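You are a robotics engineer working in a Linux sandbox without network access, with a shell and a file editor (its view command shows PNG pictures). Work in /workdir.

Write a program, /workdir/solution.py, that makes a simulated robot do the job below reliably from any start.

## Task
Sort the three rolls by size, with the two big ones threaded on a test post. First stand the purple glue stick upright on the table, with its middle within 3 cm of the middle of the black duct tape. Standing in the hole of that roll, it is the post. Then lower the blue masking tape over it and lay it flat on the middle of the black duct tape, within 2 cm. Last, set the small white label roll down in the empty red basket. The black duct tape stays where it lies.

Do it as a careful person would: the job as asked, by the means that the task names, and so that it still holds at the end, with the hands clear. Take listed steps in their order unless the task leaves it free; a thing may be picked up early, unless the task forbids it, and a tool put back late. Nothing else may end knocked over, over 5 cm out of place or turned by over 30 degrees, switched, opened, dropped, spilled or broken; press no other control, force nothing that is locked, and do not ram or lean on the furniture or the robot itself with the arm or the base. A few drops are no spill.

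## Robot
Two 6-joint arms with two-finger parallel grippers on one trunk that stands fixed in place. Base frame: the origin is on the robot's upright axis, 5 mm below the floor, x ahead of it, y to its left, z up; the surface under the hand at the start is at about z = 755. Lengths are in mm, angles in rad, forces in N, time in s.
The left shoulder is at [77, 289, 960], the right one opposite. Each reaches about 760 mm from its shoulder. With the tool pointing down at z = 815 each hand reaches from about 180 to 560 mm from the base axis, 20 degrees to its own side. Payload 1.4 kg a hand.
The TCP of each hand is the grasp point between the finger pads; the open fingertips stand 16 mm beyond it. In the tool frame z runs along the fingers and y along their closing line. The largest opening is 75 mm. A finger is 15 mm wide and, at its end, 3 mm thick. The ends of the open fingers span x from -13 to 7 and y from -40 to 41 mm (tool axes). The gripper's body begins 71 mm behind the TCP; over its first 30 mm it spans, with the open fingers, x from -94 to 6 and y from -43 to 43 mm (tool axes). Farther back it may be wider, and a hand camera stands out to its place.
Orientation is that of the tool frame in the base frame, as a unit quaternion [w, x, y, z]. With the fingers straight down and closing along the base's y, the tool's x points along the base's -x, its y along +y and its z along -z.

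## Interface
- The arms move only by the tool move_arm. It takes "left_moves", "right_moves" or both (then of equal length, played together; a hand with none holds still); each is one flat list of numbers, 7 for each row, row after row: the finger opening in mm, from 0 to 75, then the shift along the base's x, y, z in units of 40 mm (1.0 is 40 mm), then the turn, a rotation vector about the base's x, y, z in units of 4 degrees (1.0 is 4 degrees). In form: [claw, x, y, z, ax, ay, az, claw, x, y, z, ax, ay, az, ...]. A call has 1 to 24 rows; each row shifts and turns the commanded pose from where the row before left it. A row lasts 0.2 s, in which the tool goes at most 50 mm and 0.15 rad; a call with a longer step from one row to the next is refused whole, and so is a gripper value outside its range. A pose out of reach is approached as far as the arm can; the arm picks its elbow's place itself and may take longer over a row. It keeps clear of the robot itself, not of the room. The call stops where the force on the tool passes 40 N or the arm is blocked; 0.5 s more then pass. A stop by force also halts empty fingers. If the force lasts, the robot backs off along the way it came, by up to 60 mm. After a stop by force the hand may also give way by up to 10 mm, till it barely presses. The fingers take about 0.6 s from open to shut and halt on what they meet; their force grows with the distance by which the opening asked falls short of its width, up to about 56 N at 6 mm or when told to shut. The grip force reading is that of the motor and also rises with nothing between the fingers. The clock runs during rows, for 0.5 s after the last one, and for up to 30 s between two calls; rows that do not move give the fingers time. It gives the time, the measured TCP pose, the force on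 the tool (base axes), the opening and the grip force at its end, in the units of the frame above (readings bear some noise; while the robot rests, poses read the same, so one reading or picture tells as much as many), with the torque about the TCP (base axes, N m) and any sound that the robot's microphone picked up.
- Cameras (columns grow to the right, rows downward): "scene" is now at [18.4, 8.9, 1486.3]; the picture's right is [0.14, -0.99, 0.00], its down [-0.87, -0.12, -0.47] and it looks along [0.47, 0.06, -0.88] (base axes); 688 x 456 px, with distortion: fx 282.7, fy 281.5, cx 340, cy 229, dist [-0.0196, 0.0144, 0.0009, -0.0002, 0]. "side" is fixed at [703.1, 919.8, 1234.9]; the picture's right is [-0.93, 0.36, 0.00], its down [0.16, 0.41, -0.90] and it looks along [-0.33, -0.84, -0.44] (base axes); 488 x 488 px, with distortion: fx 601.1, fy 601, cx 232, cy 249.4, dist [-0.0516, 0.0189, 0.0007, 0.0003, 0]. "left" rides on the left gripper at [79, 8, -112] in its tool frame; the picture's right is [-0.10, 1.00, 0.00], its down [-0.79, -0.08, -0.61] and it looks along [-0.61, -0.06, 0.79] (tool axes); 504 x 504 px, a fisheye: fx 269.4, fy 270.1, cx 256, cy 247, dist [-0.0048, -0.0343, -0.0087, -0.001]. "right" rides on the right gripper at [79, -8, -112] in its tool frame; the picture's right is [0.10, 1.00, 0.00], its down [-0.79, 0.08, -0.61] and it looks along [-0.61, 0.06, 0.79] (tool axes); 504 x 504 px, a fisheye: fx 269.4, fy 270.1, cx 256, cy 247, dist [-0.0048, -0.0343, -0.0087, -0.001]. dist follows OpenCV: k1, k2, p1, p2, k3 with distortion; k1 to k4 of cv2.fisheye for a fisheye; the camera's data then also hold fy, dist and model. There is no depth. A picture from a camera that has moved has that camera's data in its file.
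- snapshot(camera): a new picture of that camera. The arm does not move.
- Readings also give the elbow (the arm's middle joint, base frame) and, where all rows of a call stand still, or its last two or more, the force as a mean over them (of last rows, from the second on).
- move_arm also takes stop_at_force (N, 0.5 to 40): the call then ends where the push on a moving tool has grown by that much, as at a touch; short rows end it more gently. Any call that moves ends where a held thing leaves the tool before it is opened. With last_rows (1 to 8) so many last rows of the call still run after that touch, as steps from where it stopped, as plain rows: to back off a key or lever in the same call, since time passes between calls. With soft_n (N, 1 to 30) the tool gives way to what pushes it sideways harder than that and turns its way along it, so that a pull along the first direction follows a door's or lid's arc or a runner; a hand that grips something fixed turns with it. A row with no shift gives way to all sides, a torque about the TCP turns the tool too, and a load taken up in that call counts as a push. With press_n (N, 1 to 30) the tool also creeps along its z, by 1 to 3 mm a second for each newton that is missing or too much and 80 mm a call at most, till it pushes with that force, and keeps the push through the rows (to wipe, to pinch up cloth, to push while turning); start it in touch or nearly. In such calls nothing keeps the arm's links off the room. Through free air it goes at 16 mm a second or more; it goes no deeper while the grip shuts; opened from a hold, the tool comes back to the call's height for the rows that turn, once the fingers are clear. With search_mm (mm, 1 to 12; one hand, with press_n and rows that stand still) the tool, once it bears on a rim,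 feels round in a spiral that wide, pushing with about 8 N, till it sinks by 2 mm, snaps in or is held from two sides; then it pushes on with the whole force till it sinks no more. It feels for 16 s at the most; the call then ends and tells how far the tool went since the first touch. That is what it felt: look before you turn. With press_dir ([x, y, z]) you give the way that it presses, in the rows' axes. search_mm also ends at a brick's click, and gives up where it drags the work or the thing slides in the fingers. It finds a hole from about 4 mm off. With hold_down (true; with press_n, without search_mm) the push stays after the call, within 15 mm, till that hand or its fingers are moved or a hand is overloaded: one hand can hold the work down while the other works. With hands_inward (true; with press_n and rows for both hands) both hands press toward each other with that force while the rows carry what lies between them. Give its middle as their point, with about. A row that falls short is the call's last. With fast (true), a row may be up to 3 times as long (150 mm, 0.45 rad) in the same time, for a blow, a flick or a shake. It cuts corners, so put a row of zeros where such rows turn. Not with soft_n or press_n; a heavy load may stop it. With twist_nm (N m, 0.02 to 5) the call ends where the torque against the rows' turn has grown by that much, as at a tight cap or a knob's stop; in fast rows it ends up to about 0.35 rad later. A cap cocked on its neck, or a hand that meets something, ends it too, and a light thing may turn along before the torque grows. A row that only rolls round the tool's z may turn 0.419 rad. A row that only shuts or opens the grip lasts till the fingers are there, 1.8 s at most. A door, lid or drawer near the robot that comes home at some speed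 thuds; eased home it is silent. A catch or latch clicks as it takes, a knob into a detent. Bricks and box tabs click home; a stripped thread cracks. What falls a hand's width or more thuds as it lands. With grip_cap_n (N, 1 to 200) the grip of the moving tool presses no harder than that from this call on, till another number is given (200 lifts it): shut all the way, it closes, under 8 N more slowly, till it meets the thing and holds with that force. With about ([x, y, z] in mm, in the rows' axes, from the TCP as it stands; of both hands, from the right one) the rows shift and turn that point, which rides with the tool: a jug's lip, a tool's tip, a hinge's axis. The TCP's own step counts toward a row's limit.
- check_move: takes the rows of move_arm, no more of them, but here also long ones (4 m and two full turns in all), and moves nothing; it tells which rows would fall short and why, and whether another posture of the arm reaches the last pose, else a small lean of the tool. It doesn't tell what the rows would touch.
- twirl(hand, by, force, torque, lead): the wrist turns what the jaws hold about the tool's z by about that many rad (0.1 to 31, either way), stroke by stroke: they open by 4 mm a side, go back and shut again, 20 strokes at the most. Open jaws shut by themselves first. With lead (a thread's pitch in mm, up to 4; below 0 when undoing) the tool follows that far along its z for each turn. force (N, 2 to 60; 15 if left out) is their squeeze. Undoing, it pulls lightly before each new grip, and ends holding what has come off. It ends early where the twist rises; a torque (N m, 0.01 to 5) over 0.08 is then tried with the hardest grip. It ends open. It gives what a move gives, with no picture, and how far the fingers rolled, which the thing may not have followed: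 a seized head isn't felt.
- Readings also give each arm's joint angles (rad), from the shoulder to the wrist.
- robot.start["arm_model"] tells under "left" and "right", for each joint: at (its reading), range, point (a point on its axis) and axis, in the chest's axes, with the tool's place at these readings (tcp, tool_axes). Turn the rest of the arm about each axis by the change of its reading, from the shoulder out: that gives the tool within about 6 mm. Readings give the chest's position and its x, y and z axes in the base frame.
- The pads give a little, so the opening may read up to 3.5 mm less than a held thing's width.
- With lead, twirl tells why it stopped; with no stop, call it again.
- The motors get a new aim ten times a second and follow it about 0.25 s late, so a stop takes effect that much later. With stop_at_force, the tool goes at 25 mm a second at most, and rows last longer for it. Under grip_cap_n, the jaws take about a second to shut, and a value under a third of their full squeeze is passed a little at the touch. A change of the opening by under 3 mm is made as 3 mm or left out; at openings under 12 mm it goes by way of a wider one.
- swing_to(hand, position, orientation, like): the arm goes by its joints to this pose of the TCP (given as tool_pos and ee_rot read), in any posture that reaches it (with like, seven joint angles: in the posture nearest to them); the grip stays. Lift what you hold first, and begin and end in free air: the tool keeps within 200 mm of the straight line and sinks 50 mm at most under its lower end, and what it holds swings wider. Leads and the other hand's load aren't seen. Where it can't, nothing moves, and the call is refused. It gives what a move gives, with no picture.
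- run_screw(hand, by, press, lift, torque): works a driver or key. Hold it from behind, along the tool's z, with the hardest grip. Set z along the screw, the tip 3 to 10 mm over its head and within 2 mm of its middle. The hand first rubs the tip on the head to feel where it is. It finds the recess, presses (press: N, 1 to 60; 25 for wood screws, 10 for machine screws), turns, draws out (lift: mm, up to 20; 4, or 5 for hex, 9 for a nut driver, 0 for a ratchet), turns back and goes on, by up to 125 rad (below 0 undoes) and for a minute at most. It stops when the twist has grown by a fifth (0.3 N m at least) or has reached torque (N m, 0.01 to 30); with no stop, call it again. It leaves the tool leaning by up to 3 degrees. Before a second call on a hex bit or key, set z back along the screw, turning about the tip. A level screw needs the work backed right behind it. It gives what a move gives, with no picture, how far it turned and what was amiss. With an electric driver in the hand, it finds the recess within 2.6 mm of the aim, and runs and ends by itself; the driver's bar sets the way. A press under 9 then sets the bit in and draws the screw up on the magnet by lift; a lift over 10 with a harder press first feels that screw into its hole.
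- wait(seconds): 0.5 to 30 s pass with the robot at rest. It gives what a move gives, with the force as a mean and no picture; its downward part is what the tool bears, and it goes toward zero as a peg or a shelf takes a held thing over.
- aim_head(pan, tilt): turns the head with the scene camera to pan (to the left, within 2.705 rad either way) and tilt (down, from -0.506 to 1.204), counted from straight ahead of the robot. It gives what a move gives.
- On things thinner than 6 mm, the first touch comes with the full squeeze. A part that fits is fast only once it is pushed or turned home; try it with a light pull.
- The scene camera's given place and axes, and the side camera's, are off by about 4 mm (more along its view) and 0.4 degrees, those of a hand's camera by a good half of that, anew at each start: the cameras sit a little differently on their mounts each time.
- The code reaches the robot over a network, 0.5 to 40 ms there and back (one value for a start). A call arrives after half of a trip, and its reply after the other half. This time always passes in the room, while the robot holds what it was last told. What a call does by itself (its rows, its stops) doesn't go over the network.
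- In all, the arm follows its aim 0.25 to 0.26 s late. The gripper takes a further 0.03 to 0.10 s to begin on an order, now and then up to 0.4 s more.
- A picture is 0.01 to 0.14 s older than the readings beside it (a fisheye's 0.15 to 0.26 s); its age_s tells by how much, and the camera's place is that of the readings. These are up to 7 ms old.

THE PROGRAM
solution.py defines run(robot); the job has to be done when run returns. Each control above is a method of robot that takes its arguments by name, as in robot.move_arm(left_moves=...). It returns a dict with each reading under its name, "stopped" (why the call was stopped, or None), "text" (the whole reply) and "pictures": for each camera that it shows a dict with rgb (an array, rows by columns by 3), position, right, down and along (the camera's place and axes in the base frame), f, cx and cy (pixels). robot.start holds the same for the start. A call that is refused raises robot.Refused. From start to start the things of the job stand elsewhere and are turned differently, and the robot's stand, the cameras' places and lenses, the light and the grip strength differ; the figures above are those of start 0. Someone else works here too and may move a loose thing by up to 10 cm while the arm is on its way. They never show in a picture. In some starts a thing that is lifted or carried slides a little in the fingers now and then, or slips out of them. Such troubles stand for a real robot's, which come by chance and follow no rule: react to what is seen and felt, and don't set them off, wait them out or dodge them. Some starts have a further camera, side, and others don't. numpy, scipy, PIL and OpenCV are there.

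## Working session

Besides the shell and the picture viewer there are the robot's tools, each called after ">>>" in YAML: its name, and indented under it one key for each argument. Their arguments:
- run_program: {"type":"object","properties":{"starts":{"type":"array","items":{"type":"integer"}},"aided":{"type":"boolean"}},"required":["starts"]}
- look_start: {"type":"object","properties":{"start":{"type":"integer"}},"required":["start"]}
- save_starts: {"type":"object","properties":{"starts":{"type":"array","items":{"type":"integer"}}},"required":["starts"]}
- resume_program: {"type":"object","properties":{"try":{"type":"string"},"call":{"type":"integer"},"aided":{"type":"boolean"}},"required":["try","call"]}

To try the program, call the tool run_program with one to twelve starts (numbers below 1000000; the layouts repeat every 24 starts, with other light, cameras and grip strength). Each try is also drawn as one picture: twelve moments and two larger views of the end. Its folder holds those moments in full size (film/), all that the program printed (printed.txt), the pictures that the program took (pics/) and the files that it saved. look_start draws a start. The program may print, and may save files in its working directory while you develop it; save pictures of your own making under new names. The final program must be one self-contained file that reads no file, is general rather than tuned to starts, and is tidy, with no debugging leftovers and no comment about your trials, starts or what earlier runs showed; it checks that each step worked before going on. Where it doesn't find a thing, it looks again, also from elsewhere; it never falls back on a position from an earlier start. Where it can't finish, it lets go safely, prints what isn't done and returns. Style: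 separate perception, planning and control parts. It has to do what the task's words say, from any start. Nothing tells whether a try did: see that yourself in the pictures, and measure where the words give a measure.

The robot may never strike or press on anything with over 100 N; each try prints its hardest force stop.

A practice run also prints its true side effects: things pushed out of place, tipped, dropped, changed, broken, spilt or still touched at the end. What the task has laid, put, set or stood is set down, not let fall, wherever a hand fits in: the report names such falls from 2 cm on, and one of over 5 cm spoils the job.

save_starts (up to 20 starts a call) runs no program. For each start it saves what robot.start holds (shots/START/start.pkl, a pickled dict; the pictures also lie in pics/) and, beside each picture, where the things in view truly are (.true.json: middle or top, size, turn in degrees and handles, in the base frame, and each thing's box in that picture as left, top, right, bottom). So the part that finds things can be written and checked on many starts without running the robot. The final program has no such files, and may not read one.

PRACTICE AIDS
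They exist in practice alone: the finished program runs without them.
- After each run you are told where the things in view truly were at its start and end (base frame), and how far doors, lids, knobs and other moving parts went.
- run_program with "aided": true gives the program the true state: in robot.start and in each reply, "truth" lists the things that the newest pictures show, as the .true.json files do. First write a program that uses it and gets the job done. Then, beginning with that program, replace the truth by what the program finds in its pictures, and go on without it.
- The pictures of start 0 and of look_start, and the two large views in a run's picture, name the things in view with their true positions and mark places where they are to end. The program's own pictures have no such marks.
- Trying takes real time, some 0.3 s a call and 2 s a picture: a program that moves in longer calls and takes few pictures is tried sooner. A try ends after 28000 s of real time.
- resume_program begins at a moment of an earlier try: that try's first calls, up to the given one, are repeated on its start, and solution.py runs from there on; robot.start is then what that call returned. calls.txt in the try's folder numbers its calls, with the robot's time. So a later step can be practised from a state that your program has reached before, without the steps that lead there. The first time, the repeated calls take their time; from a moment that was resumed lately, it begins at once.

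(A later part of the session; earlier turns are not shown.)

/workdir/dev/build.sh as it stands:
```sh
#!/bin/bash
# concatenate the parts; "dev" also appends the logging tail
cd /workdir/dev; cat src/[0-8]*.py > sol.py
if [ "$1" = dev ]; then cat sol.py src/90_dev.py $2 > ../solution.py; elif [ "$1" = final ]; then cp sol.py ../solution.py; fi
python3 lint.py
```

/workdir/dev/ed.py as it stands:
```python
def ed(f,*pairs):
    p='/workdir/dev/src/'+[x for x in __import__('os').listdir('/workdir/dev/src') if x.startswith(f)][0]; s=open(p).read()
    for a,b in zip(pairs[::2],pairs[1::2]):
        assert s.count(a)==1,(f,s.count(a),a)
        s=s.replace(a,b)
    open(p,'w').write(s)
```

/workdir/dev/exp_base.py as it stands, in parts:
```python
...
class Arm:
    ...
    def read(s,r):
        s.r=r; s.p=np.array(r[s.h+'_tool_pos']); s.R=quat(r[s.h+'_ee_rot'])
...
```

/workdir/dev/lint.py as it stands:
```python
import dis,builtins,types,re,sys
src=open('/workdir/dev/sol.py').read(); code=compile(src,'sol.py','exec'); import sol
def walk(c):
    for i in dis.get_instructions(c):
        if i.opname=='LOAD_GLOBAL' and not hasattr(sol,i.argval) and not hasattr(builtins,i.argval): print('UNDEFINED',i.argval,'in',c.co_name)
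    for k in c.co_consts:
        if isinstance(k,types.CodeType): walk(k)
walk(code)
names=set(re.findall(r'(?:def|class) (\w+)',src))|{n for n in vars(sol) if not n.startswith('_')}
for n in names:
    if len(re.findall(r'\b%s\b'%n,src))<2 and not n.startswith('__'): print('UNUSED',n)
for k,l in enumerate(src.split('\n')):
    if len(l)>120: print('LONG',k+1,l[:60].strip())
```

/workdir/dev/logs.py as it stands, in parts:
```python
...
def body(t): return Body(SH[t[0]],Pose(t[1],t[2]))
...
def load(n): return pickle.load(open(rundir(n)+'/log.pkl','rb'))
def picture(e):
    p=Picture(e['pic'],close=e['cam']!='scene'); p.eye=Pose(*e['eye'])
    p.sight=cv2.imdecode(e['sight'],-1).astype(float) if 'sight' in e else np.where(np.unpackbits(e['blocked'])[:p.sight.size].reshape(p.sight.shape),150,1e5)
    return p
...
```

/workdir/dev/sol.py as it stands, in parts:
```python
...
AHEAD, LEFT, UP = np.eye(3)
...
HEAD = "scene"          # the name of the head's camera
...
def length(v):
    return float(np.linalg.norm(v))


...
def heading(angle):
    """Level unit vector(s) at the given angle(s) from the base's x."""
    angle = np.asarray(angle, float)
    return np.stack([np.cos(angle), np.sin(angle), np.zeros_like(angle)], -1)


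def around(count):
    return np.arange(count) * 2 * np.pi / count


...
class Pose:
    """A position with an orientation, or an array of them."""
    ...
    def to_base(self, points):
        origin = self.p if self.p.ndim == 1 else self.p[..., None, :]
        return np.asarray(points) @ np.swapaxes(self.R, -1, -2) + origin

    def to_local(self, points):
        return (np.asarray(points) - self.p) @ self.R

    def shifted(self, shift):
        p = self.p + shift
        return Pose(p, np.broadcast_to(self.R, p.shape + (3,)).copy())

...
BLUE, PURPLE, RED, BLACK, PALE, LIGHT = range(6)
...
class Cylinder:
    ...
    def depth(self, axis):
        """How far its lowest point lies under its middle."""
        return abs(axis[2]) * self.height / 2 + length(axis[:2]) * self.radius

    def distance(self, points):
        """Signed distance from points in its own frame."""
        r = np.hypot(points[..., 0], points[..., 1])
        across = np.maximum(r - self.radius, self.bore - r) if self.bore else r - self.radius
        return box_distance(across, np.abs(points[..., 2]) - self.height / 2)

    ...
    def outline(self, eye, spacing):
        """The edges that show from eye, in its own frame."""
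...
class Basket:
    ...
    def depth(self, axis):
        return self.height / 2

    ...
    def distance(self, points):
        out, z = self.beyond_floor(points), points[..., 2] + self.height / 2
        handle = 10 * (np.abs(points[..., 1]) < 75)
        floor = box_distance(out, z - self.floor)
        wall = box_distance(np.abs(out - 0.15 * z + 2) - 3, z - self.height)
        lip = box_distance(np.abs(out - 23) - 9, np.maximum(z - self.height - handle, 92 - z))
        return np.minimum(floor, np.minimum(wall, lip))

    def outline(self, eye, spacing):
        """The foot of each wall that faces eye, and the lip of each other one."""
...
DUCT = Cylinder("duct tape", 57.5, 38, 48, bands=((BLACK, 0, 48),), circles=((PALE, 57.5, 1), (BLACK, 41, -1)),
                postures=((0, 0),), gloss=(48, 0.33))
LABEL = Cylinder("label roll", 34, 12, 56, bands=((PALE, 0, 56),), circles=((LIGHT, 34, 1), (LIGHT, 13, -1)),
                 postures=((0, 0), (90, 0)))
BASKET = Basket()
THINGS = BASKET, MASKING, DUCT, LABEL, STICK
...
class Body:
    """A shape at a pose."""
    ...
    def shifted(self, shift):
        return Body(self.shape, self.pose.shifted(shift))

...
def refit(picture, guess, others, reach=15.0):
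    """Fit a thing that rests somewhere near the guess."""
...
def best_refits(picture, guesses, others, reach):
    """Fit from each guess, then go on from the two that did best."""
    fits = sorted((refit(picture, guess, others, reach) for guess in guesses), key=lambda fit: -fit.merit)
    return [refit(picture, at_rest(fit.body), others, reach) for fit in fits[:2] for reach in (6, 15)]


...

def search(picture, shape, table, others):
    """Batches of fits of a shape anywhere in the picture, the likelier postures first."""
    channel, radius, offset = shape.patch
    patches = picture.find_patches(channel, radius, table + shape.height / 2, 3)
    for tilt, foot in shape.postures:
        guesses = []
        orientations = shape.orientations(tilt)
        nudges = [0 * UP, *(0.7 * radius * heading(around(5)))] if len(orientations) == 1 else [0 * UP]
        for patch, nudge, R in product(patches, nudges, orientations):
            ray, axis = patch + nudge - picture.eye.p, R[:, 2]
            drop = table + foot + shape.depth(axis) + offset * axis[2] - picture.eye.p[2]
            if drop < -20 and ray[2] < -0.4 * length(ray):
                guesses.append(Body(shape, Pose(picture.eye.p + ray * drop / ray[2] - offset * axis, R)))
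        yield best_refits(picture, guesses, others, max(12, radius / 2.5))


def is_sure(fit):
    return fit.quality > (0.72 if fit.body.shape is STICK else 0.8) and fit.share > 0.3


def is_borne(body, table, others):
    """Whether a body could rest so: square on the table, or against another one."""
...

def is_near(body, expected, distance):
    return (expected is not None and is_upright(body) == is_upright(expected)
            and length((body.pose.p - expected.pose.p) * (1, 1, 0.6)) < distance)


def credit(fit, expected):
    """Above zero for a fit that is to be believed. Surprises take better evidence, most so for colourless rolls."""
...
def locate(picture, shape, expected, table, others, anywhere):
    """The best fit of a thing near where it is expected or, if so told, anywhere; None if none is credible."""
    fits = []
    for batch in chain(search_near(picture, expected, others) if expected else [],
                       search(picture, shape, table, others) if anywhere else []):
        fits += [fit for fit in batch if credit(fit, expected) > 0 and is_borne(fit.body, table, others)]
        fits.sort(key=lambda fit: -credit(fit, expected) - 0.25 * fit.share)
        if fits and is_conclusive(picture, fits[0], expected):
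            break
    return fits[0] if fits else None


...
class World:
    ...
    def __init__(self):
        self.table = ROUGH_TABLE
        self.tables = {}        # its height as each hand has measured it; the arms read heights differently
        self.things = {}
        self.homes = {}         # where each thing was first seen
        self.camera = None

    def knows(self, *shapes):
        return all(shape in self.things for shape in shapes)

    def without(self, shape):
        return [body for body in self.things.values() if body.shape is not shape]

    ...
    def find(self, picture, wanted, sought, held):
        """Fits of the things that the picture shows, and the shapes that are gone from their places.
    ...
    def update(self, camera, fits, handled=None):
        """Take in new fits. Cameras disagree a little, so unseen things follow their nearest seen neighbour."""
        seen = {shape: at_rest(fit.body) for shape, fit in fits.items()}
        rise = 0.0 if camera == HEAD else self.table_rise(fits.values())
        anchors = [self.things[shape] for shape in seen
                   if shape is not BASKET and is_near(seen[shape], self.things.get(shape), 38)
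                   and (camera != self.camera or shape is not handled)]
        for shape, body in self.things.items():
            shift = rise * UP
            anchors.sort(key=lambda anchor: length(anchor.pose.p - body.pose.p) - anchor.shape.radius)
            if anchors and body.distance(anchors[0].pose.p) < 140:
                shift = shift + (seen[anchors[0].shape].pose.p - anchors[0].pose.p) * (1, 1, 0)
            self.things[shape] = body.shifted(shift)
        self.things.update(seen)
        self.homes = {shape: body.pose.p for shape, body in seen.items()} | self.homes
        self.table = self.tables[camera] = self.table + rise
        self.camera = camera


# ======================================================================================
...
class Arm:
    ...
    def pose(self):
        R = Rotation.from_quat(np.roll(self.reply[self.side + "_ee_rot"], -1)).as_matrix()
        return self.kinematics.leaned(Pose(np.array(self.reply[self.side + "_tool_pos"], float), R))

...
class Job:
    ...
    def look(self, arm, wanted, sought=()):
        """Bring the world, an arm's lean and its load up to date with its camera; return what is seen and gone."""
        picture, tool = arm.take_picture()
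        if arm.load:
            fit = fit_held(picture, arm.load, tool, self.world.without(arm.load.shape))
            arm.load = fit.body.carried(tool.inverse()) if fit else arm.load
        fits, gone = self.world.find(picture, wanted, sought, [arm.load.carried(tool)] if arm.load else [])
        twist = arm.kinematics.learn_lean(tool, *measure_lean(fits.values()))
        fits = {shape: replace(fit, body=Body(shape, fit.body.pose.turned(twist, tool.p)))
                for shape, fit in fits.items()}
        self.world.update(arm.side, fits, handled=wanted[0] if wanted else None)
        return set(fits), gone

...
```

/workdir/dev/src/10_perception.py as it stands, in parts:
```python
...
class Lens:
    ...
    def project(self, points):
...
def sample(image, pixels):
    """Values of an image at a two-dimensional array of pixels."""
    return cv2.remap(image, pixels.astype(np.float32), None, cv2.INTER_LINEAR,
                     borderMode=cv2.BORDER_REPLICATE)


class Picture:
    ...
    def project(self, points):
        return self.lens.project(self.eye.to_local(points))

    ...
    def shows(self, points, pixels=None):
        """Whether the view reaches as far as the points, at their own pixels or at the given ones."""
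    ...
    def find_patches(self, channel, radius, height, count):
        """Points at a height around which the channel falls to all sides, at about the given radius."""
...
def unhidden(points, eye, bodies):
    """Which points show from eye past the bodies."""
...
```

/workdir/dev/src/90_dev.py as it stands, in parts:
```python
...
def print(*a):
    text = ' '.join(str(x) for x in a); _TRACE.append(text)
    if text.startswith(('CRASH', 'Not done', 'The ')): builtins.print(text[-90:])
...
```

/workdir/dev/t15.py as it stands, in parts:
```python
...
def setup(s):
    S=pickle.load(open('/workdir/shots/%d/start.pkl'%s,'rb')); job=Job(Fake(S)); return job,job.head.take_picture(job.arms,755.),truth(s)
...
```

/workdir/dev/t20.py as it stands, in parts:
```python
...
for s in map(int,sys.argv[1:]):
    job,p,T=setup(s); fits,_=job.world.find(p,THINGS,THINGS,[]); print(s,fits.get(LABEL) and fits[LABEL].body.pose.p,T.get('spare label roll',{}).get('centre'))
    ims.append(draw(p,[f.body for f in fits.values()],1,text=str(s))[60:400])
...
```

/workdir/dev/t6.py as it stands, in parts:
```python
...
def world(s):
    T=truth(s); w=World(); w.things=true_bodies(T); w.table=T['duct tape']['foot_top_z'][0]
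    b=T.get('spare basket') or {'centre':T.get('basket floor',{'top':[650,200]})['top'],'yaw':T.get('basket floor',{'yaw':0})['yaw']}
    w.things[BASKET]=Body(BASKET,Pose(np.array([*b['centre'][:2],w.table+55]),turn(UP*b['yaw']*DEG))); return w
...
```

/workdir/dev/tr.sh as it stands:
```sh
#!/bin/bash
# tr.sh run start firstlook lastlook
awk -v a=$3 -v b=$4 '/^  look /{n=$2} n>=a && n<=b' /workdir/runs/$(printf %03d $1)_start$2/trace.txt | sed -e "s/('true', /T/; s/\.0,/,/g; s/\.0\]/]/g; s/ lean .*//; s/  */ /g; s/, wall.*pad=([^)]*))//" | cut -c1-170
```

View /workdir/dev/a.png

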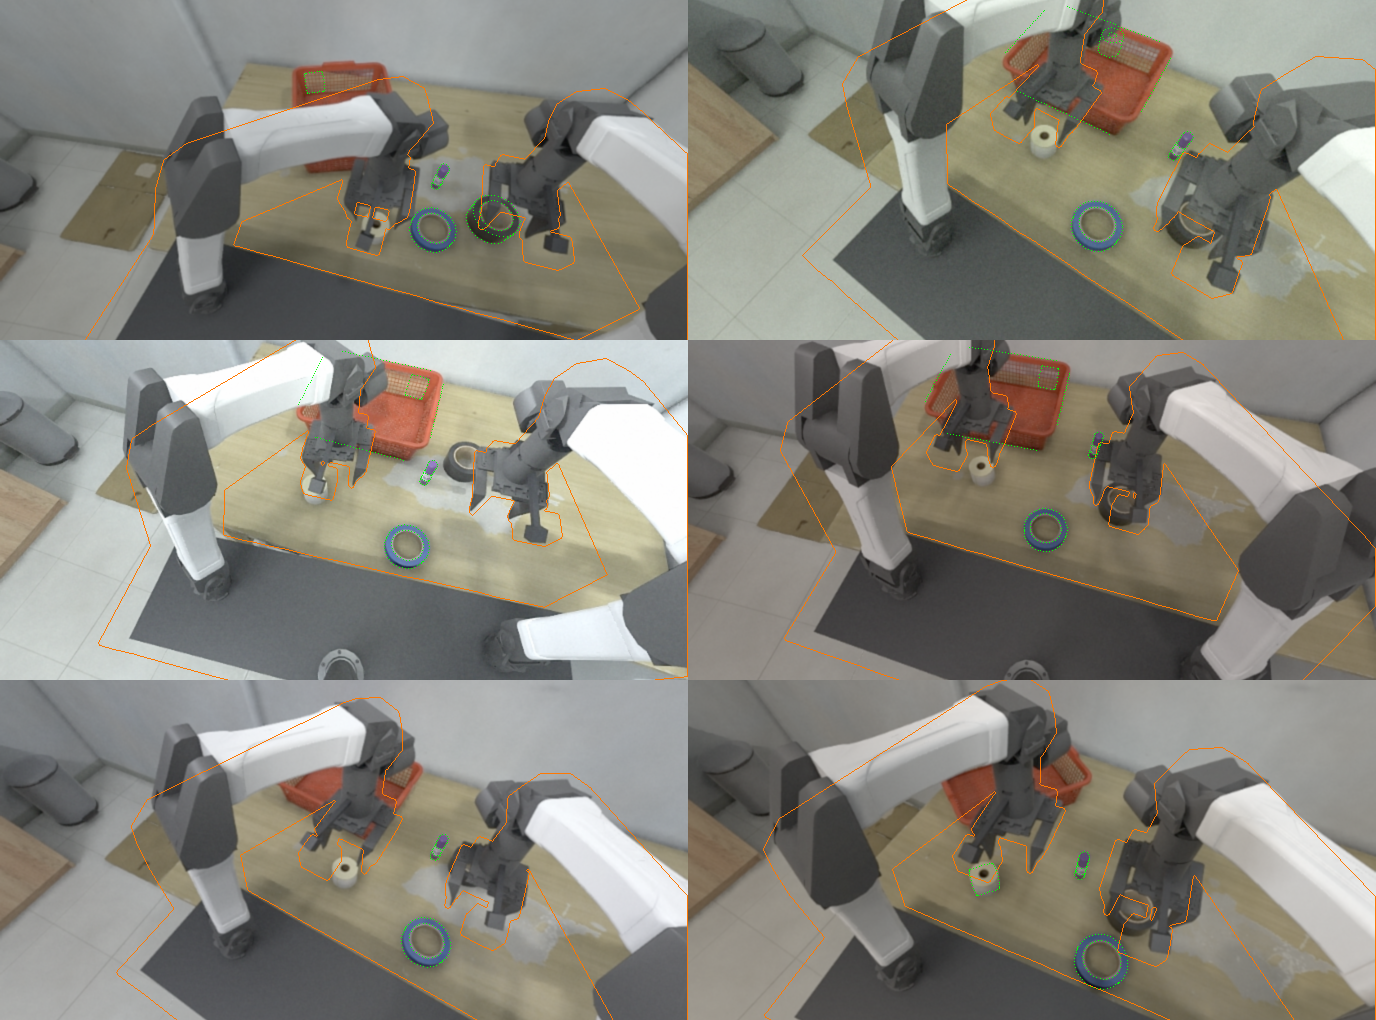

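```bash
cd /workdir/dev && cat > t21.py <<'E'
from t15 import *
def feats(p,b,O):
    o=b.shape.outline(b.pose.to_local(p.eye.p),6); pts=b.pose.to_base(o.points*.75); ok=unhidden(b.pose.to_base(o.points),p.eye.p,O)&p.shows(pts)
    px=p.project(pts[ok])[None]; rgb=sample(p.rgb,px)[0]+4
    return sample(p.channels[RED],px).mean(), np.median(np.log(rgb[:,0]/rgb[:,1])), min([x.distance(b.pose.p) for x in O if x.shape is BASKET] or [99])
for s in 7,54,64,79,136,150,199,2406:
    job,p,T=setup(s); fits,_=job.world.find(p,THINGS,THINGS,[]); print(s,'%.2f %.2f %.0f'%feats(p,fits[LABEL].body,[f.body for k,f in fits.items() if k is not LABEL]))
R={}
for a in glob.glob('/workdir/runs/01[4-6]*/log.pkl'):
    L=pickle.load(open(a,'rb'))
    for e in L[-2:]+L[:1]:
        for t in e['fits']:
            if t[0]=='label roll': R.setdefault((e['cam']=='scene',e is L[0]),[]).append(feats(picture(e),body(t),world(e).without(LABEL)))
for k,v in R.items(): print(k,len(v),np.percentile(v,[0,50,90,100],axis=0).T.round(2).tolist())
E
python3 t21.py
```

```text
7 0.00 0.07 155
54 0.23 0.36 44
64 0.21 0.34 99
79 0.07 0.28 41
136 0.23 0.36 99
150 0.19 0.33 24
199 0.41 0.44 23
2406 0.41 0.38 44
(False, False) 31 [[0.0, 0.0, 0.08, 0.74], [-0.04, 0.08, 0.15, 0.78], [20.98, 29.34, 34.43, 37.26]]
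(True, False) 31 [[0.0, 0.0, 0.0, 0.2], [-0.01, 0.05, 0.08, 0.1], [20.25, 24.43, 26.63, 29.58]]
(True, True) 31 [[0.0, 0.0, 0.0, 0.01], [-0.02, 0.03, 0.06, 0.09], [99.0, 99.0, 99.0, 99.0]]
```

```bash
cd /workdir/dev && cat > t22.py <<'E'
from t15 import *
ims=[]
for s in 181,199,79,101,2402,160:
    job,p,T=setup(s); c=np.array(T['spare label roll']['centre']); print(s,c,[q[:2].round().tolist() for q in p.find_patches(PALE,37,783,8)], '%.2f'%refit(p,Body(LABEL,Pose(np.r_[c[:2],783])),[]).quality)
    u=p.project(c).astype(int); row=[]
    for ch in PALE,LIGHT:
        a=p.channels[ch][u[1]-35:u[1]+35,u[0]-35:u[0]+35]; row.append(cv2.resize(np.clip((a-np.median(a))*70+128,0,255).astype(np.uint8),None,fx=3,fy=3))
    ims.append(np.vstack(row))
cv2.imwrite('a.png',np.hstack(ims))
E
python3 t22.py
```

```text
181 [359. 206. 770.] [[573.0, 19.0], [430.0, 23.0], [809.0, -51.0], [897.0, 199.0], [365.0, 218.0], [781.0, 231.0], [411.0, -277.0], [259.0, -42.0]] 1.00
199 [423. 276. 773.] [[860.0, 315.0], [860.0, 185.0], [860.0, 259.0], [402.0, 264.0], [425.0, -14.0], [717.0, -726.0], [878.0, 97.0], [620.0, 180.0]] 0.89
79 [423. 276. 773.] [[874.0, 180.0], [823.0, -88.0], [860.0, 305.0], [402.0, 259.0], [883.0, 88.0], [434.0, -14.0], [865.0, 250.0], [615.0, -37.0]] 0.96
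101 [252. -26. 777.] [[508.0, -203.0], [384.0, -203.0], [633.0, 518.0], [254.0, -28.0], [434.0, 620.0], [467.0, 745.0], [888.0, 509.0], [814.0, 310.0]] 0.86
2402 [317. 210. 785.] [[818.0, 88.0], [596.0, -106.0], [860.0, -277.0], [670.0, 731.0], [259.0, -134.0], [324.0, 208.0], [476.0, -97.0], [587.0, -51.0]] 0.97
160 [323.  10. 779.] [[402.0, 786.0], [564.0, 717.0], [425.0, -148.0], [897.0, 430.0], [578.0, -134.0], [328.0, 9.0], [462.0, -194.0], [337.0, -111.0]] 0.91
```

View /workdir/dev/a.png

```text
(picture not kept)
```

```bash
cd /workdir/dev && grep -n "find_patches(channel\|out of reach" src/*.py && python3 - <<'E'
s=open('src/10_perception.py').read()
a=s.index('def search(picture'); b=s.index('def is_sure')
s=s[:a]+'''def search(picture, shape, table, others):
    """Batches of fits of a shape anywhere in the picture, the likelier postures and places first."""
    channel, radius, offset = shape.patch
    patches = picture.find_patches(channel, radius, table + shape.height / 2, 8 if shape in (DUCT, LABEL) else 3)
    for (tilt, foot), patch in product(shape.postures, patches):
        guesses = []
        orientations = shape.orientations(tilt)
        nudges = [0 * UP, *(0.7 * radius * heading(around(5)))] if len(orientations) == 1 else [0 * UP]
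        for nudge, R in product(nudges, orientations):
            ray, axis = patch + nudge - picture.eye.p, R[:, 2]
            drop = table + foot + shape.depth(axis) + offset * axis[2] - picture.eye.p[2]
            if drop < -20 and ray[2] < -0.4 * length(ray):
                guesses.append(Body(shape, Pose(picture.eye.p + ray * drop / ray[2] - offset * axis, R)))
        yield best_refits(picture, guesses, others, max(12, radius / 2.5))


'''+s[b:]
open('src/10_perception.py','w').write(s)
from ed import ed
ed('10','''def is_near(body, expected, distance):''','''def is_mesh(picture, body, others):
    """Whether what was fitted as the label roll is the basket's mesh, which is pale too, but reddish."""
    if body.shape is not LABEL:
        return False
    edge = body.pose.to_base(LABEL.outline(body.pose.to_local(picture.eye.p), 6).points)
    inside = 0.75 * edge + 0.25 * body.pose.p
    red, green, _ = sample(picture.rgb, picture.project(inside)[None])[0].T + 4
    shown = picture.shows(inside) & unhidden(edge, picture.eye.p, others)
    return (shown & (red > 1.25 * green)).sum() > shown.sum() / 2


def is_near(body, expected, distance):''',
'''        fits += [fit for fit in batch if credit(fit, expected) > 0 and is_borne(fit.body, table, others)]
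''','''        fits += [fit for fit in batch if credit(fit, expected) > 0
                 and is_borne(fit.body, table, others) and not is_mesh(picture, fit.body, others)]
''')
E
./build.sh; time python3 t15.py | sed 's/[0-9]*:bask MISS ; //g'
```

```text
src/20_world.py:45:    patches = picture.find_patches(channel, radius, table + shape.height / 2, 3)
src/40_control.py:84:        if "out of reach" in self.reply["text"] and length(way.p[-1] - self.pose.p) > 30:
6:labe MISS v0.59 ; 7:labe WRONG v0.58 q0.79 s0.76 d367 t85 ; 17:bask WRONG q0.64 s0.41 ; 19:bask WRONG q0.76 s0.30 ; 29:labe MISS v0.72 ; 50:labe MISS v0.72 ; 51:labe MISS v0.66 ; 54:labe WRONG v0.15 q0.70 s0.51 d528 t0 ; 54:bask WRONG q0.71 s0.58 ; 56:labe MISS v0.60 ; 64:labe WRONG v0.26 q0.93 s1.00 d570 t86 ; 73:bask WRONG q0.77 s0.49 ; 79:labe WRONG v0.94 q0.69 s0.48 d429 t0 ; 101:labe MISS v0.79 ; 106:bask WRONG q0.60 s0.44 ; 113:bask WRONG q0.69 s0.40 ; 122:labe MISS v0.63 ; 124:bask WRONG q1.00 s0.18 ; 129:duct MISS v0.57 ; 129:bask WRONG q0.79 s0.27 ; 131:labe MISS v0.72 ; 132:labe MISS v0.63 ; 136:labe WRONG v0.62 q0.88 s0.59 d572 t80 ; 137:bask WRONG q0.71 s0.35 ; 150:duct MISS v0.69 ; 150:labe WRONG v0.19 q0.86 s0.54 d516 t88 ; 156:labe MISS v0.56 ; 160:labe MISS v0.74 ; 169:duct MISS v0.58 ; 181:labe MISS v0.91 ; 184:labe MISS v0.63 ; 185:bask WRONG q0.82 s0.24 ; 199:labe WRONG v0.88 q0.79 s0.58 d425 t89 ; 209:bask WRONG q0.69 s0.43 ; 2402:labe MISS v0.78 ; 2406:labe WRONG v0.16 q0.93 s0.56 d532 t88 ; 2407:labe MISS v0.61 ; 2410:bask WRONG q0.83 s0.25 ; 2417:labe WRONG v0.63 q0.95 s0.60 d6 t83 ; 2418:bask MISS
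basket 56 0.51 0.65 0.73 0.88 1.00
duct tape 74 0.85 0.89 0.92 0.95 0.97
glue stick 179 0.74 0.75 0.77 0.83 0.92
label roll 124 0.71 0.77 0.84 0.94 1.00
masking tape 159 0.95 0.97 0.99 1.00 1.00
mount 360 0.30 0.80 1.64 3.16 9.27Traceback (most recent call last):
  File "<stdin>", line 2, in <module>
ValueError: substring not found

real	2m29.114s
user	4m7.093s
sys	0m3.375s
```

```bash
cd /workdir/dev && python3 - <<'E' && ./build.sh && time python3 t15.py | sed 's/[0-9]*:bask MISS ; //g; s/[0-9]*:bask WRONG[^;]*; //g'
s=open('src/20_world.py').read()
a=s.index('def search(picture'); b=s.index('def is_sure')
s=s[:a]+'''def search(picture, shape, table, others):
    """Batches of fits of a shape anywhere in the picture, the likelier postures and places first."""
    channel, radius, offset = shape.patch
    patches = picture.find_patches(channel, radius, table + shape.height / 2, 8 if shape in (DUCT, LABEL) else 3)
    for (tilt, foot), patch in product(shape.postures, patches):
        guesses = []
        orientations = shape.orientations(tilt)
        nudges = [0 * UP, *(0.7 * radius * heading(around(5)))] if len(orientations) == 1 else [0 * UP]
        for nudge, R in product(nudges, orientations):
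            ray, axis = patch + nudge - picture.eye.p, R[:, 2]
            drop = table + foot + shape.depth(axis) + offset * axis[2] - picture.eye.p[2]
            if drop < -20 and ray[2] < -0.4 * length(ray):
                guesses.append(Body(shape, Pose(picture.eye.p + ray * drop / ray[2] - offset * axis, R)))
        yield best_refits(picture, guesses, others, max(12, radius / 2.5))


'''+s[b:]
open('src/20_world.py','w').write(s)
from ed import ed
ed('20','''def is_near(body, expected, distance):''','''def is_mesh(picture, body, others):
    """Whether what was fitted as the label roll is the basket's mesh, which is pale too, but reddish."""
    if body.shape is not LABEL:
        return False
    edge = body.pose.to_base(LABEL.outline(body.pose.to_local(picture.eye.p), 6).points)
    inside = 0.75 * edge + 0.25 * body.pose.p
    red, green, _ = sample(picture.rgb, picture.project(inside)[None])[0].T + 4
    shown = picture.shows(inside) & unhidden(edge, picture.eye.p, others)
    return (shown & (red > 1.25 * green)).sum() > shown.sum() / 2


def is_near(body, expected, distance):''',
'''        fits += [fit for fit in batch if credit(fit, expected) > 0 and is_borne(fit.body, table, others)]
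''','''        fits += [fit for fit in batch if credit(fit, expected) > 0
                 and is_borne(fit.body, table, others) and not is_mesh(picture, fit.body, others)]
''')
E
```

```text
29:labe MISS v0.72 ; 41:labe WRONG v0.44 q0.78 s0.51 d6 t88 ; 56:labe MISS v0.60 ; 103:labe WRONG v0.28 q0.76 s0.54 d26 t92 ; 127:labe WRONG v0.19 q0.75 s0.58 d453 t89 ; 136:labe MISS v0.62 ; 150:duct MISS v0.69 ; 169:duct MISS v0.58 ; 184:labe MISS v0.63 ; 200:labe WRONG v0.09 q0.84 s0.47 d350 t89 ; 2407:labe MISS v0.61 ; 2417:labe WRONG v0.63 q0.95 s0.60 d6 t83 ; 2418:bask MISS
basket 56 0.51 0.65 0.73 0.88 1.00
duct tape 74 0.85 0.89 0.92 0.95 0.97
glue stick 179 0.74 0.75 0.76 0.83 0.90
label roll 132 0.71 0.78 0.84 0.94 1.00
masking tape 159 0.95 0.97 0.99 1.00 1.00
mount 360 0.30 0.80 1.64 3.16 9.27
real	3m50.413s
user	6m40.774s
sys	0m3.283s
```

```bash
cd /workdir/dev && ./tr.sh 16 31 15 21 | grep -v step_down | cut -c1-170
```

```text
 look 15 call 74 right table 759.1 0.8s UNSEEN ['glue stick']
 duct t [432.9 -129.2 779.6] ax [0.6 0.6] q0.94 s0.58 T[435, -125, 779], 0)
 maskin [445.3 -120.6 902.5] ax [-0.3 -0.8] q0.87 s0.86 held T[446, -118, 902], 2)
 r settle call 75 to [400.7 -116.7 836.4] by [1.4 -1.5 -74.2] err [-0.6 0.7 2] [0.2 0.2 -0.2] F [-3.3, -1.3, 0.4] w 17.9
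 in hand [-5.1 -46.0 9] [-9.9 0.3 -56.4] change 0.1 mm 0.2 deg
 look 16 call 76 right table 755.7 0.9s UNSEEN ['duct tape']
 glue s [446.2 -125.6 803.2] ax [-1.1 1.2] q0.64 s0.74 T[445, -123, 797], 0)
 maskin [446.4 -121.8 829.9] ax [0.3 -0.1] q0.86 s0.86 held T[447, -119, 829], 1)
 r settle call 77 to [388.8 -121.3 835.4] by [-11.3 -5.3 -3] err [0.2 -1.5 -9] [-0.9 1.0 0.1] F [4.2, 2.4, -2.2] w 17.9
 r settle call 78 to [388.9 -121.7 830.6] by [-0.1 1.1 4.2] err [-1.2 -1.7 -0] [-0.3 0.1 0.1] F [2.6, 1.8, -2.5] w 17.9
 r settle call 79 to [388.5 -121.9 831.9] by [0.8 1.5 1.3] err [-0.3 -0.8 -1.3] [-0.0 -0.2 -0] F [4.2, 2.4, -2.6] w 17.9
 in hand [-5.1 -45.9 8.8] [-9.9 0.5 -56.4] change 0.2 mm 0.2 deg
 look 17 call 80 right table 754.7 0.0s UNSEEN ['duct tape']
 glue s [446.0 -123.5 805.3] ax [-1.2 -0.9] q0.75 s0.85 T[445, -123, 797], 0)
 maskin [434.2 -128.5 822.9] ax [-0.4 0.1] q0.83 s0.81 held T[436, -128, 821], 1)
RELEASE right
 r rise call 86 to [390.5 -119.6 903.6] by [0.0 0.0 75] err [-1.0 -0.6 -7.4] [-0.3 0.6 0.1] F [0.5, 0, -2.5] w 30.8
 look 18 call 87 right table 756.5 0.1s UNSEEN ['duct tape']
 maskin [436.8 -127.4 816.9] ax [0.9 0.4] q0.98 s0.92 T[439, -125, 816], 0)
 glue s [442.9 -124.9 804.1] ax [0.7 -0.1] q0.64 s1.00 T[445, -123, 797], 0)
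 r survey call 88 to [250.0 -450.0 990] by [-139.5 -329.8 93.8] err [5.4 2.0 6.3] [-0.4 -0.1 0.9] F [3, -1.7, 1.8] w 30.8
 look 19 call 89 scene table 756.3 0.1s UNSEEN ['duct tape']
 basket [692.0 309.4 814.3] ax [-0.8 -0.2] q0.91 s1.00 
 maskin [449.8 -123.5 817.4] ax [-0.1 0] q0.92 s1.00 T[439, -125, 816], 0)
 label [432.6 280.3 784.3] ax [-0.1 -0.1] q0.95 s1.00 T[423, 276, 783], 0)
 glue s [459.0 -121.3 804.8] ax [0.0 -0] q0.73 s0.86 T[445, -123, 797], 0)
SEEK glue stick
 r seek call 90 to [459.0 -121.3 926.3] by [203.6 326.7 -70] err [-7.1 -2.7 1.9] [-0.2 0.5 -0.8] F [-1.8, -1.3, 0.4] w 74.9
 look 20 call 91 right table 756.3 2.0s 
 maskin [439.2 -121.3 816.6] ax [-0.2 -0.4] q0.97 s0.96 T[439, -125, 816], 0)
 glue s [446.0 -118.2 802.9] ax [-0.0 -0.9] q0.71 s1.00 T[445, -123, 797], 0)
PICK right masking p10 l18 o33
 r line_up call 92 to [394.5 -137.5 901.1] by [-57.4 -13.5 -27.1] err [5.6 1.1 -3.9] [0.8 0.0 -0.9] F [4.4, 3.1, 0.6] w 33.1
 r settle call 93 to [394.5 -137.5 901.1] by [-5.6 -1.1 3.9] err [-0.6 1.6 -1.8] [0.3 0.6 0.5] F [4.7, 2, 1.2] w 33.1
 look 21 call 94 right table 754.8 0.8s 
 maskin [436.7 -129.5 816.5] ax [0.6 0.7] q0.97 s0.95 T[439, -125, 816], 0)
 glue s [442.2 -127.9 805.4] ax [0.7 -0.6] q0.66 s1.00 T[445, -123, 797], 0)
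 r settle call 95 to [392.8 -144.5 878.5] by [-1.1 -8.6 -20.8] err [-1.8 2.4 3.3] [0.4 0.1 0.4] F [3.1, 1.3, 0.6] w 33.1
 r settle call 96 to [392.3 -143.8 879.5] by [1.3 -1.7 -2.3] err [0.5 -0.2 1.2] [0.2 -0.3 0.2] F [1.7, 1.6, 1.8] w 33.1
```

```bash
cd /workdir/dev && cat > t23.py <<'E'
from logs import *
L=load('16.31')
for i in range(0,23):
    e=L[i]; print(i,e['cam'][0],*[t[0][:4]+str(t[1][:2]) for t in e['before'] if t[0][0] in 'dgm'],'FITS',*[t[0][:4]+str(t[1][:2])+'%.2f'%t[3] for t in e['fits'] if t[0][0] in 'dgm'])
# how good is the final judgement: propagated duct against the head's memory of it
R=[]
for a in sorted(glob.glob('/workdir/runs/01[2-6]*/log.pkl')):
    L=pickle.load(open(a,'rb')); mem=None
    for i,e in enumerate(L[:-1]):
        if e['cam']!='scene': continue
        F={t[0][:4]:t[1][:2] for t in e['fits']}; T={t['name'][:4]:np.array(t['centre'][:2]) for t in e['truth'] or [] if 'centre' in t and 'cap' not in t['name']}
        if 'duct' in F: mem=F['duct']
        elif mem is not None and 'mask' in F and 'duct' in T and length(F['mask']-mem)<40:
            W={t[0][:4]:t[1][:2] for t in L[i+1]['before']}; true=T['mask']-T['duct']
            if 'mask' in W and 'duct' in W: R.append((length(W['mask']-W['duct']-true),length(F['mask']-mem-true),length(true)))
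print(len(R)); print(np.percentile(R,[50,90,97,100],axis=0).T)
E
python3 t23.py
```

```text
0 s FITS mask[314.6  55.7]0.97 glue[604.9 -16.7]0.84 duct[ 446.6 -122.7]0.96
1 r mask[314.6  55.7] glue[604.9 -16.7] duct[ 446.6 -122.7] FITS glue[592.  -12.1]0.86
2 r mask[314.6  55.7] glue[592.  -12.8] duct[ 433.7 -118.9] FITS glue[591.9 -14. ]0.81
3 r mask[314.6  55.7] glue[591.9 -14.3] duct[ 433.7 -118.9] FITS glue[594.8 -15.1]0.69
4 r mask[314.6  55.7] glue[594.8 -15.1] duct[ 433.7 -118.9] FITS glue[595.4 -15. ]0.73
5 r mask[314.6  55.7] duct[ 433.7 -118.9] FITS
6 r mask[314.6  55.7] duct[ 433.7 -118.9] FITS duct[ 438.  -122.5]0.95
7 r mask[314.6  55.7] duct[ 436.9 -123.7] FITS duct[ 435.9 -123.7]0.95
8 r mask[314.6  55.7] duct[ 436.1 -123.3] FITS duct[ 435.8 -122.4]0.94
9 r mask[314.6  55.7] duct[ 435.8 -122.2] glue[ 442.7 -120. ] FITS glue[ 447.7 -120.2]0.76 duct[ 435.9 -121.7]0.95
10 s mask[314.6  55.7] duct[ 435.9 -121.7] glue[ 447.7 -120.2] FITS mask[314.9  55.7]0.99 glue[ 458.1 -121. ]0.76 duct[ 446.9 -122.8]0.96
11 r mask[314.9  55.7] duct[ 446.9 -122.8] glue[ 458.1 -121. ] FITS mask[304.5  56.1]0.99
12 r mask[303.7  55.8] duct[ 446.9 -122.8] glue[ 458.1 -121. ] FITS mask[302.6  56.2]0.99
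13 r mask[302.3  56.2] duct[ 446.9 -122.8] glue[ 458.1 -121. ] FITS mask[301.7  57.3]0.95
14 r duct[ 446.9 -122.8] glue[ 458.1 -121. ] FITS
15 r duct[ 446.9 -122.8] glue[ 458.1 -121. ] FITS duct[ 432.9 -129.2]0.94
16 r duct[ 433.3 -128.9] glue[ 458.1 -121. ] FITS glue[ 446.2 -125.6]0.64
17 r duct[ 421.4 -133.5] glue[ 446.2 -125.6] FITS glue[ 446.  -123.5]0.75
18 r duct[ 421.1 -131.5] glue[ 445.9 -123.6] mask[ 437.2 -125.3] FITS mask[ 436.8 -127.4]0.98 glue[ 442.9 -124.9]0.64
19 s duct[ 419.2 -132.2] glue[ 444.  -124.3] mask[ 437.8 -126.9] FITS mask[ 449.8 -123.5]0.92 glue[ 459.  -121.3]0.73
20 r duct[ 431.3 -128.8] glue[ 459.  -121.3] mask[ 449.8 -123.5] FITS mask[ 439.2 -121.3]0.97 glue[ 446.  -118.2]0.71
21 r duct[ 420.4 -127.1] glue[ 445.7 -118.8] mask[ 438.9 -121.8] FITS mask[ 436.7 -129.5]0.97 glue[ 442.2 -127.9]0.66
22 r duct[ 417.5 -135.5] glue[ 442.8 -127.2] mask[ 437.2 -128.8] FITS mask[ 439.5 -130.2]0.96 glue[ 445.1 -128.2]0.69
132
[[ 2.5  8.6 14.3 19.5]
 [ 1.7 21.7 25.5 28.6]
 [ 5.   7.7  9.2 13. ]]
```

```bash
cd /workdir/dev && sed -i 's/^for i in range(0,23)/for i in range(0)/; s/length(true)))/length(true))); N.append((a.split("\/")[3],i))/; s/^R=\[\]/R=[];N=[]/' t23.py && cat >> t23.py <<'E'
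print([(n[0],n[1],round(r[0]),round(r[1])) for n,r in zip(N,R) if max(r[:2])>7])
E
python3 t23.py
```

```text
132
[[ 2.5  8.6 14.3 19.5]
 [ 1.7 21.7 25.5 28.6]
 [ 5.   7.7  9.2 13. ]]
[('012_start3', 35, 3, 9), ('013_start5', 25, 14, 6), ('013_start5', 30, 14, 2), ('013_start5', 31, 14, 2), ('013_start9', 45, 1, 17), ('013_start9', 46, 1, 21), ('013_start9', 47, 1, 25), ('013_start9', 48, 1, 20), ('013_start9', 49, 1, 19), ('013_start9', 50, 1, 22), ('013_start9', 51, 1, 26), ('013_start9', 52, 1, 19), ('013_start9', 53, 1, 28), ('013_start9', 54, 1, 22), ('013_start9', 55, 1, 17), ('013_start9', 56, 1, 19), ('013_start9', 57, 1, 19), ('013_start9', 58, 1, 22), ('013_start9', 59, 1, 26), ('013_start9', 60, 1, 19), ('013_start9', 61, 1, 19), ('013_start9', 62, 1, 22), ('013_start9', 63, 1, 25), ('013_start9', 64, 1, 19), ('013_start9', 65, 1, 19), ('013_start9', 66, 1, 22), ('013_start9', 67, 1, 25), ('013_start9', 68, 1, 19), ('013_start9', 69, 1, 29), ('013_start9', 70, 1, 22), ('013_start9', 71, 1, 25), ('014_start17', 26, 9, 1), ('015_start13', 19, 12, 1), ('015_start13', 24, 12, 1), ('015_start13', 25, 12, 1), ('015_start2', 19, 8, 2), ('015_start2', 25, 8, 2), ('015_start2', 26, 8, 2), ('015_start2', 36, 8, 2), ('015_start2', 40, 8, 2), ('015_start2', 46, 8, 2), ('015_start8', 21, 9, 2), ('015_start8', 27, 9, 1), ('015_start8', 28, 9, 1), ('016_start1', 19, 8, 2), ('016_start19', 20, 7, 2), ('016_start19', 22, 7, 1), ('016_start30', 19, 10, 0), ('016_start31', 19, 15, 1), ('016_start32', 20, 14, 1), ('016_start32', 22, 14, 1), ('016_start33', 18, 19, 1)]
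```

```bash
cd /workdir/dev && python3 - <<'E'
from ed import ed
ed('20','''        self.camera = None

''','''        self.camera = None
        self.duct_from_head = None      # as the head last saw it; it stays put while the masking tape hides it

''',
'''        self.things.update(seen)
''','''        self.things.update(seen)
        if camera == HEAD and self.knows(DUCT):
            duct, self.duct_from_head = self.things[DUCT], seen.get(DUCT, self.duct_from_head)
            if is_near(duct, self.duct_from_head, 25):
                self.things[DUCT] = duct.shifted((self.duct_from_head.pose.p - duct.pose.p) * (1, 1, 0))
''')
ed('50','''handled=wanted[0] if wanted else None)''','''handled=wanted[0] if wanted and not arm.load else None)''')
E
./build.sh dev
```

```text
(no output)
```

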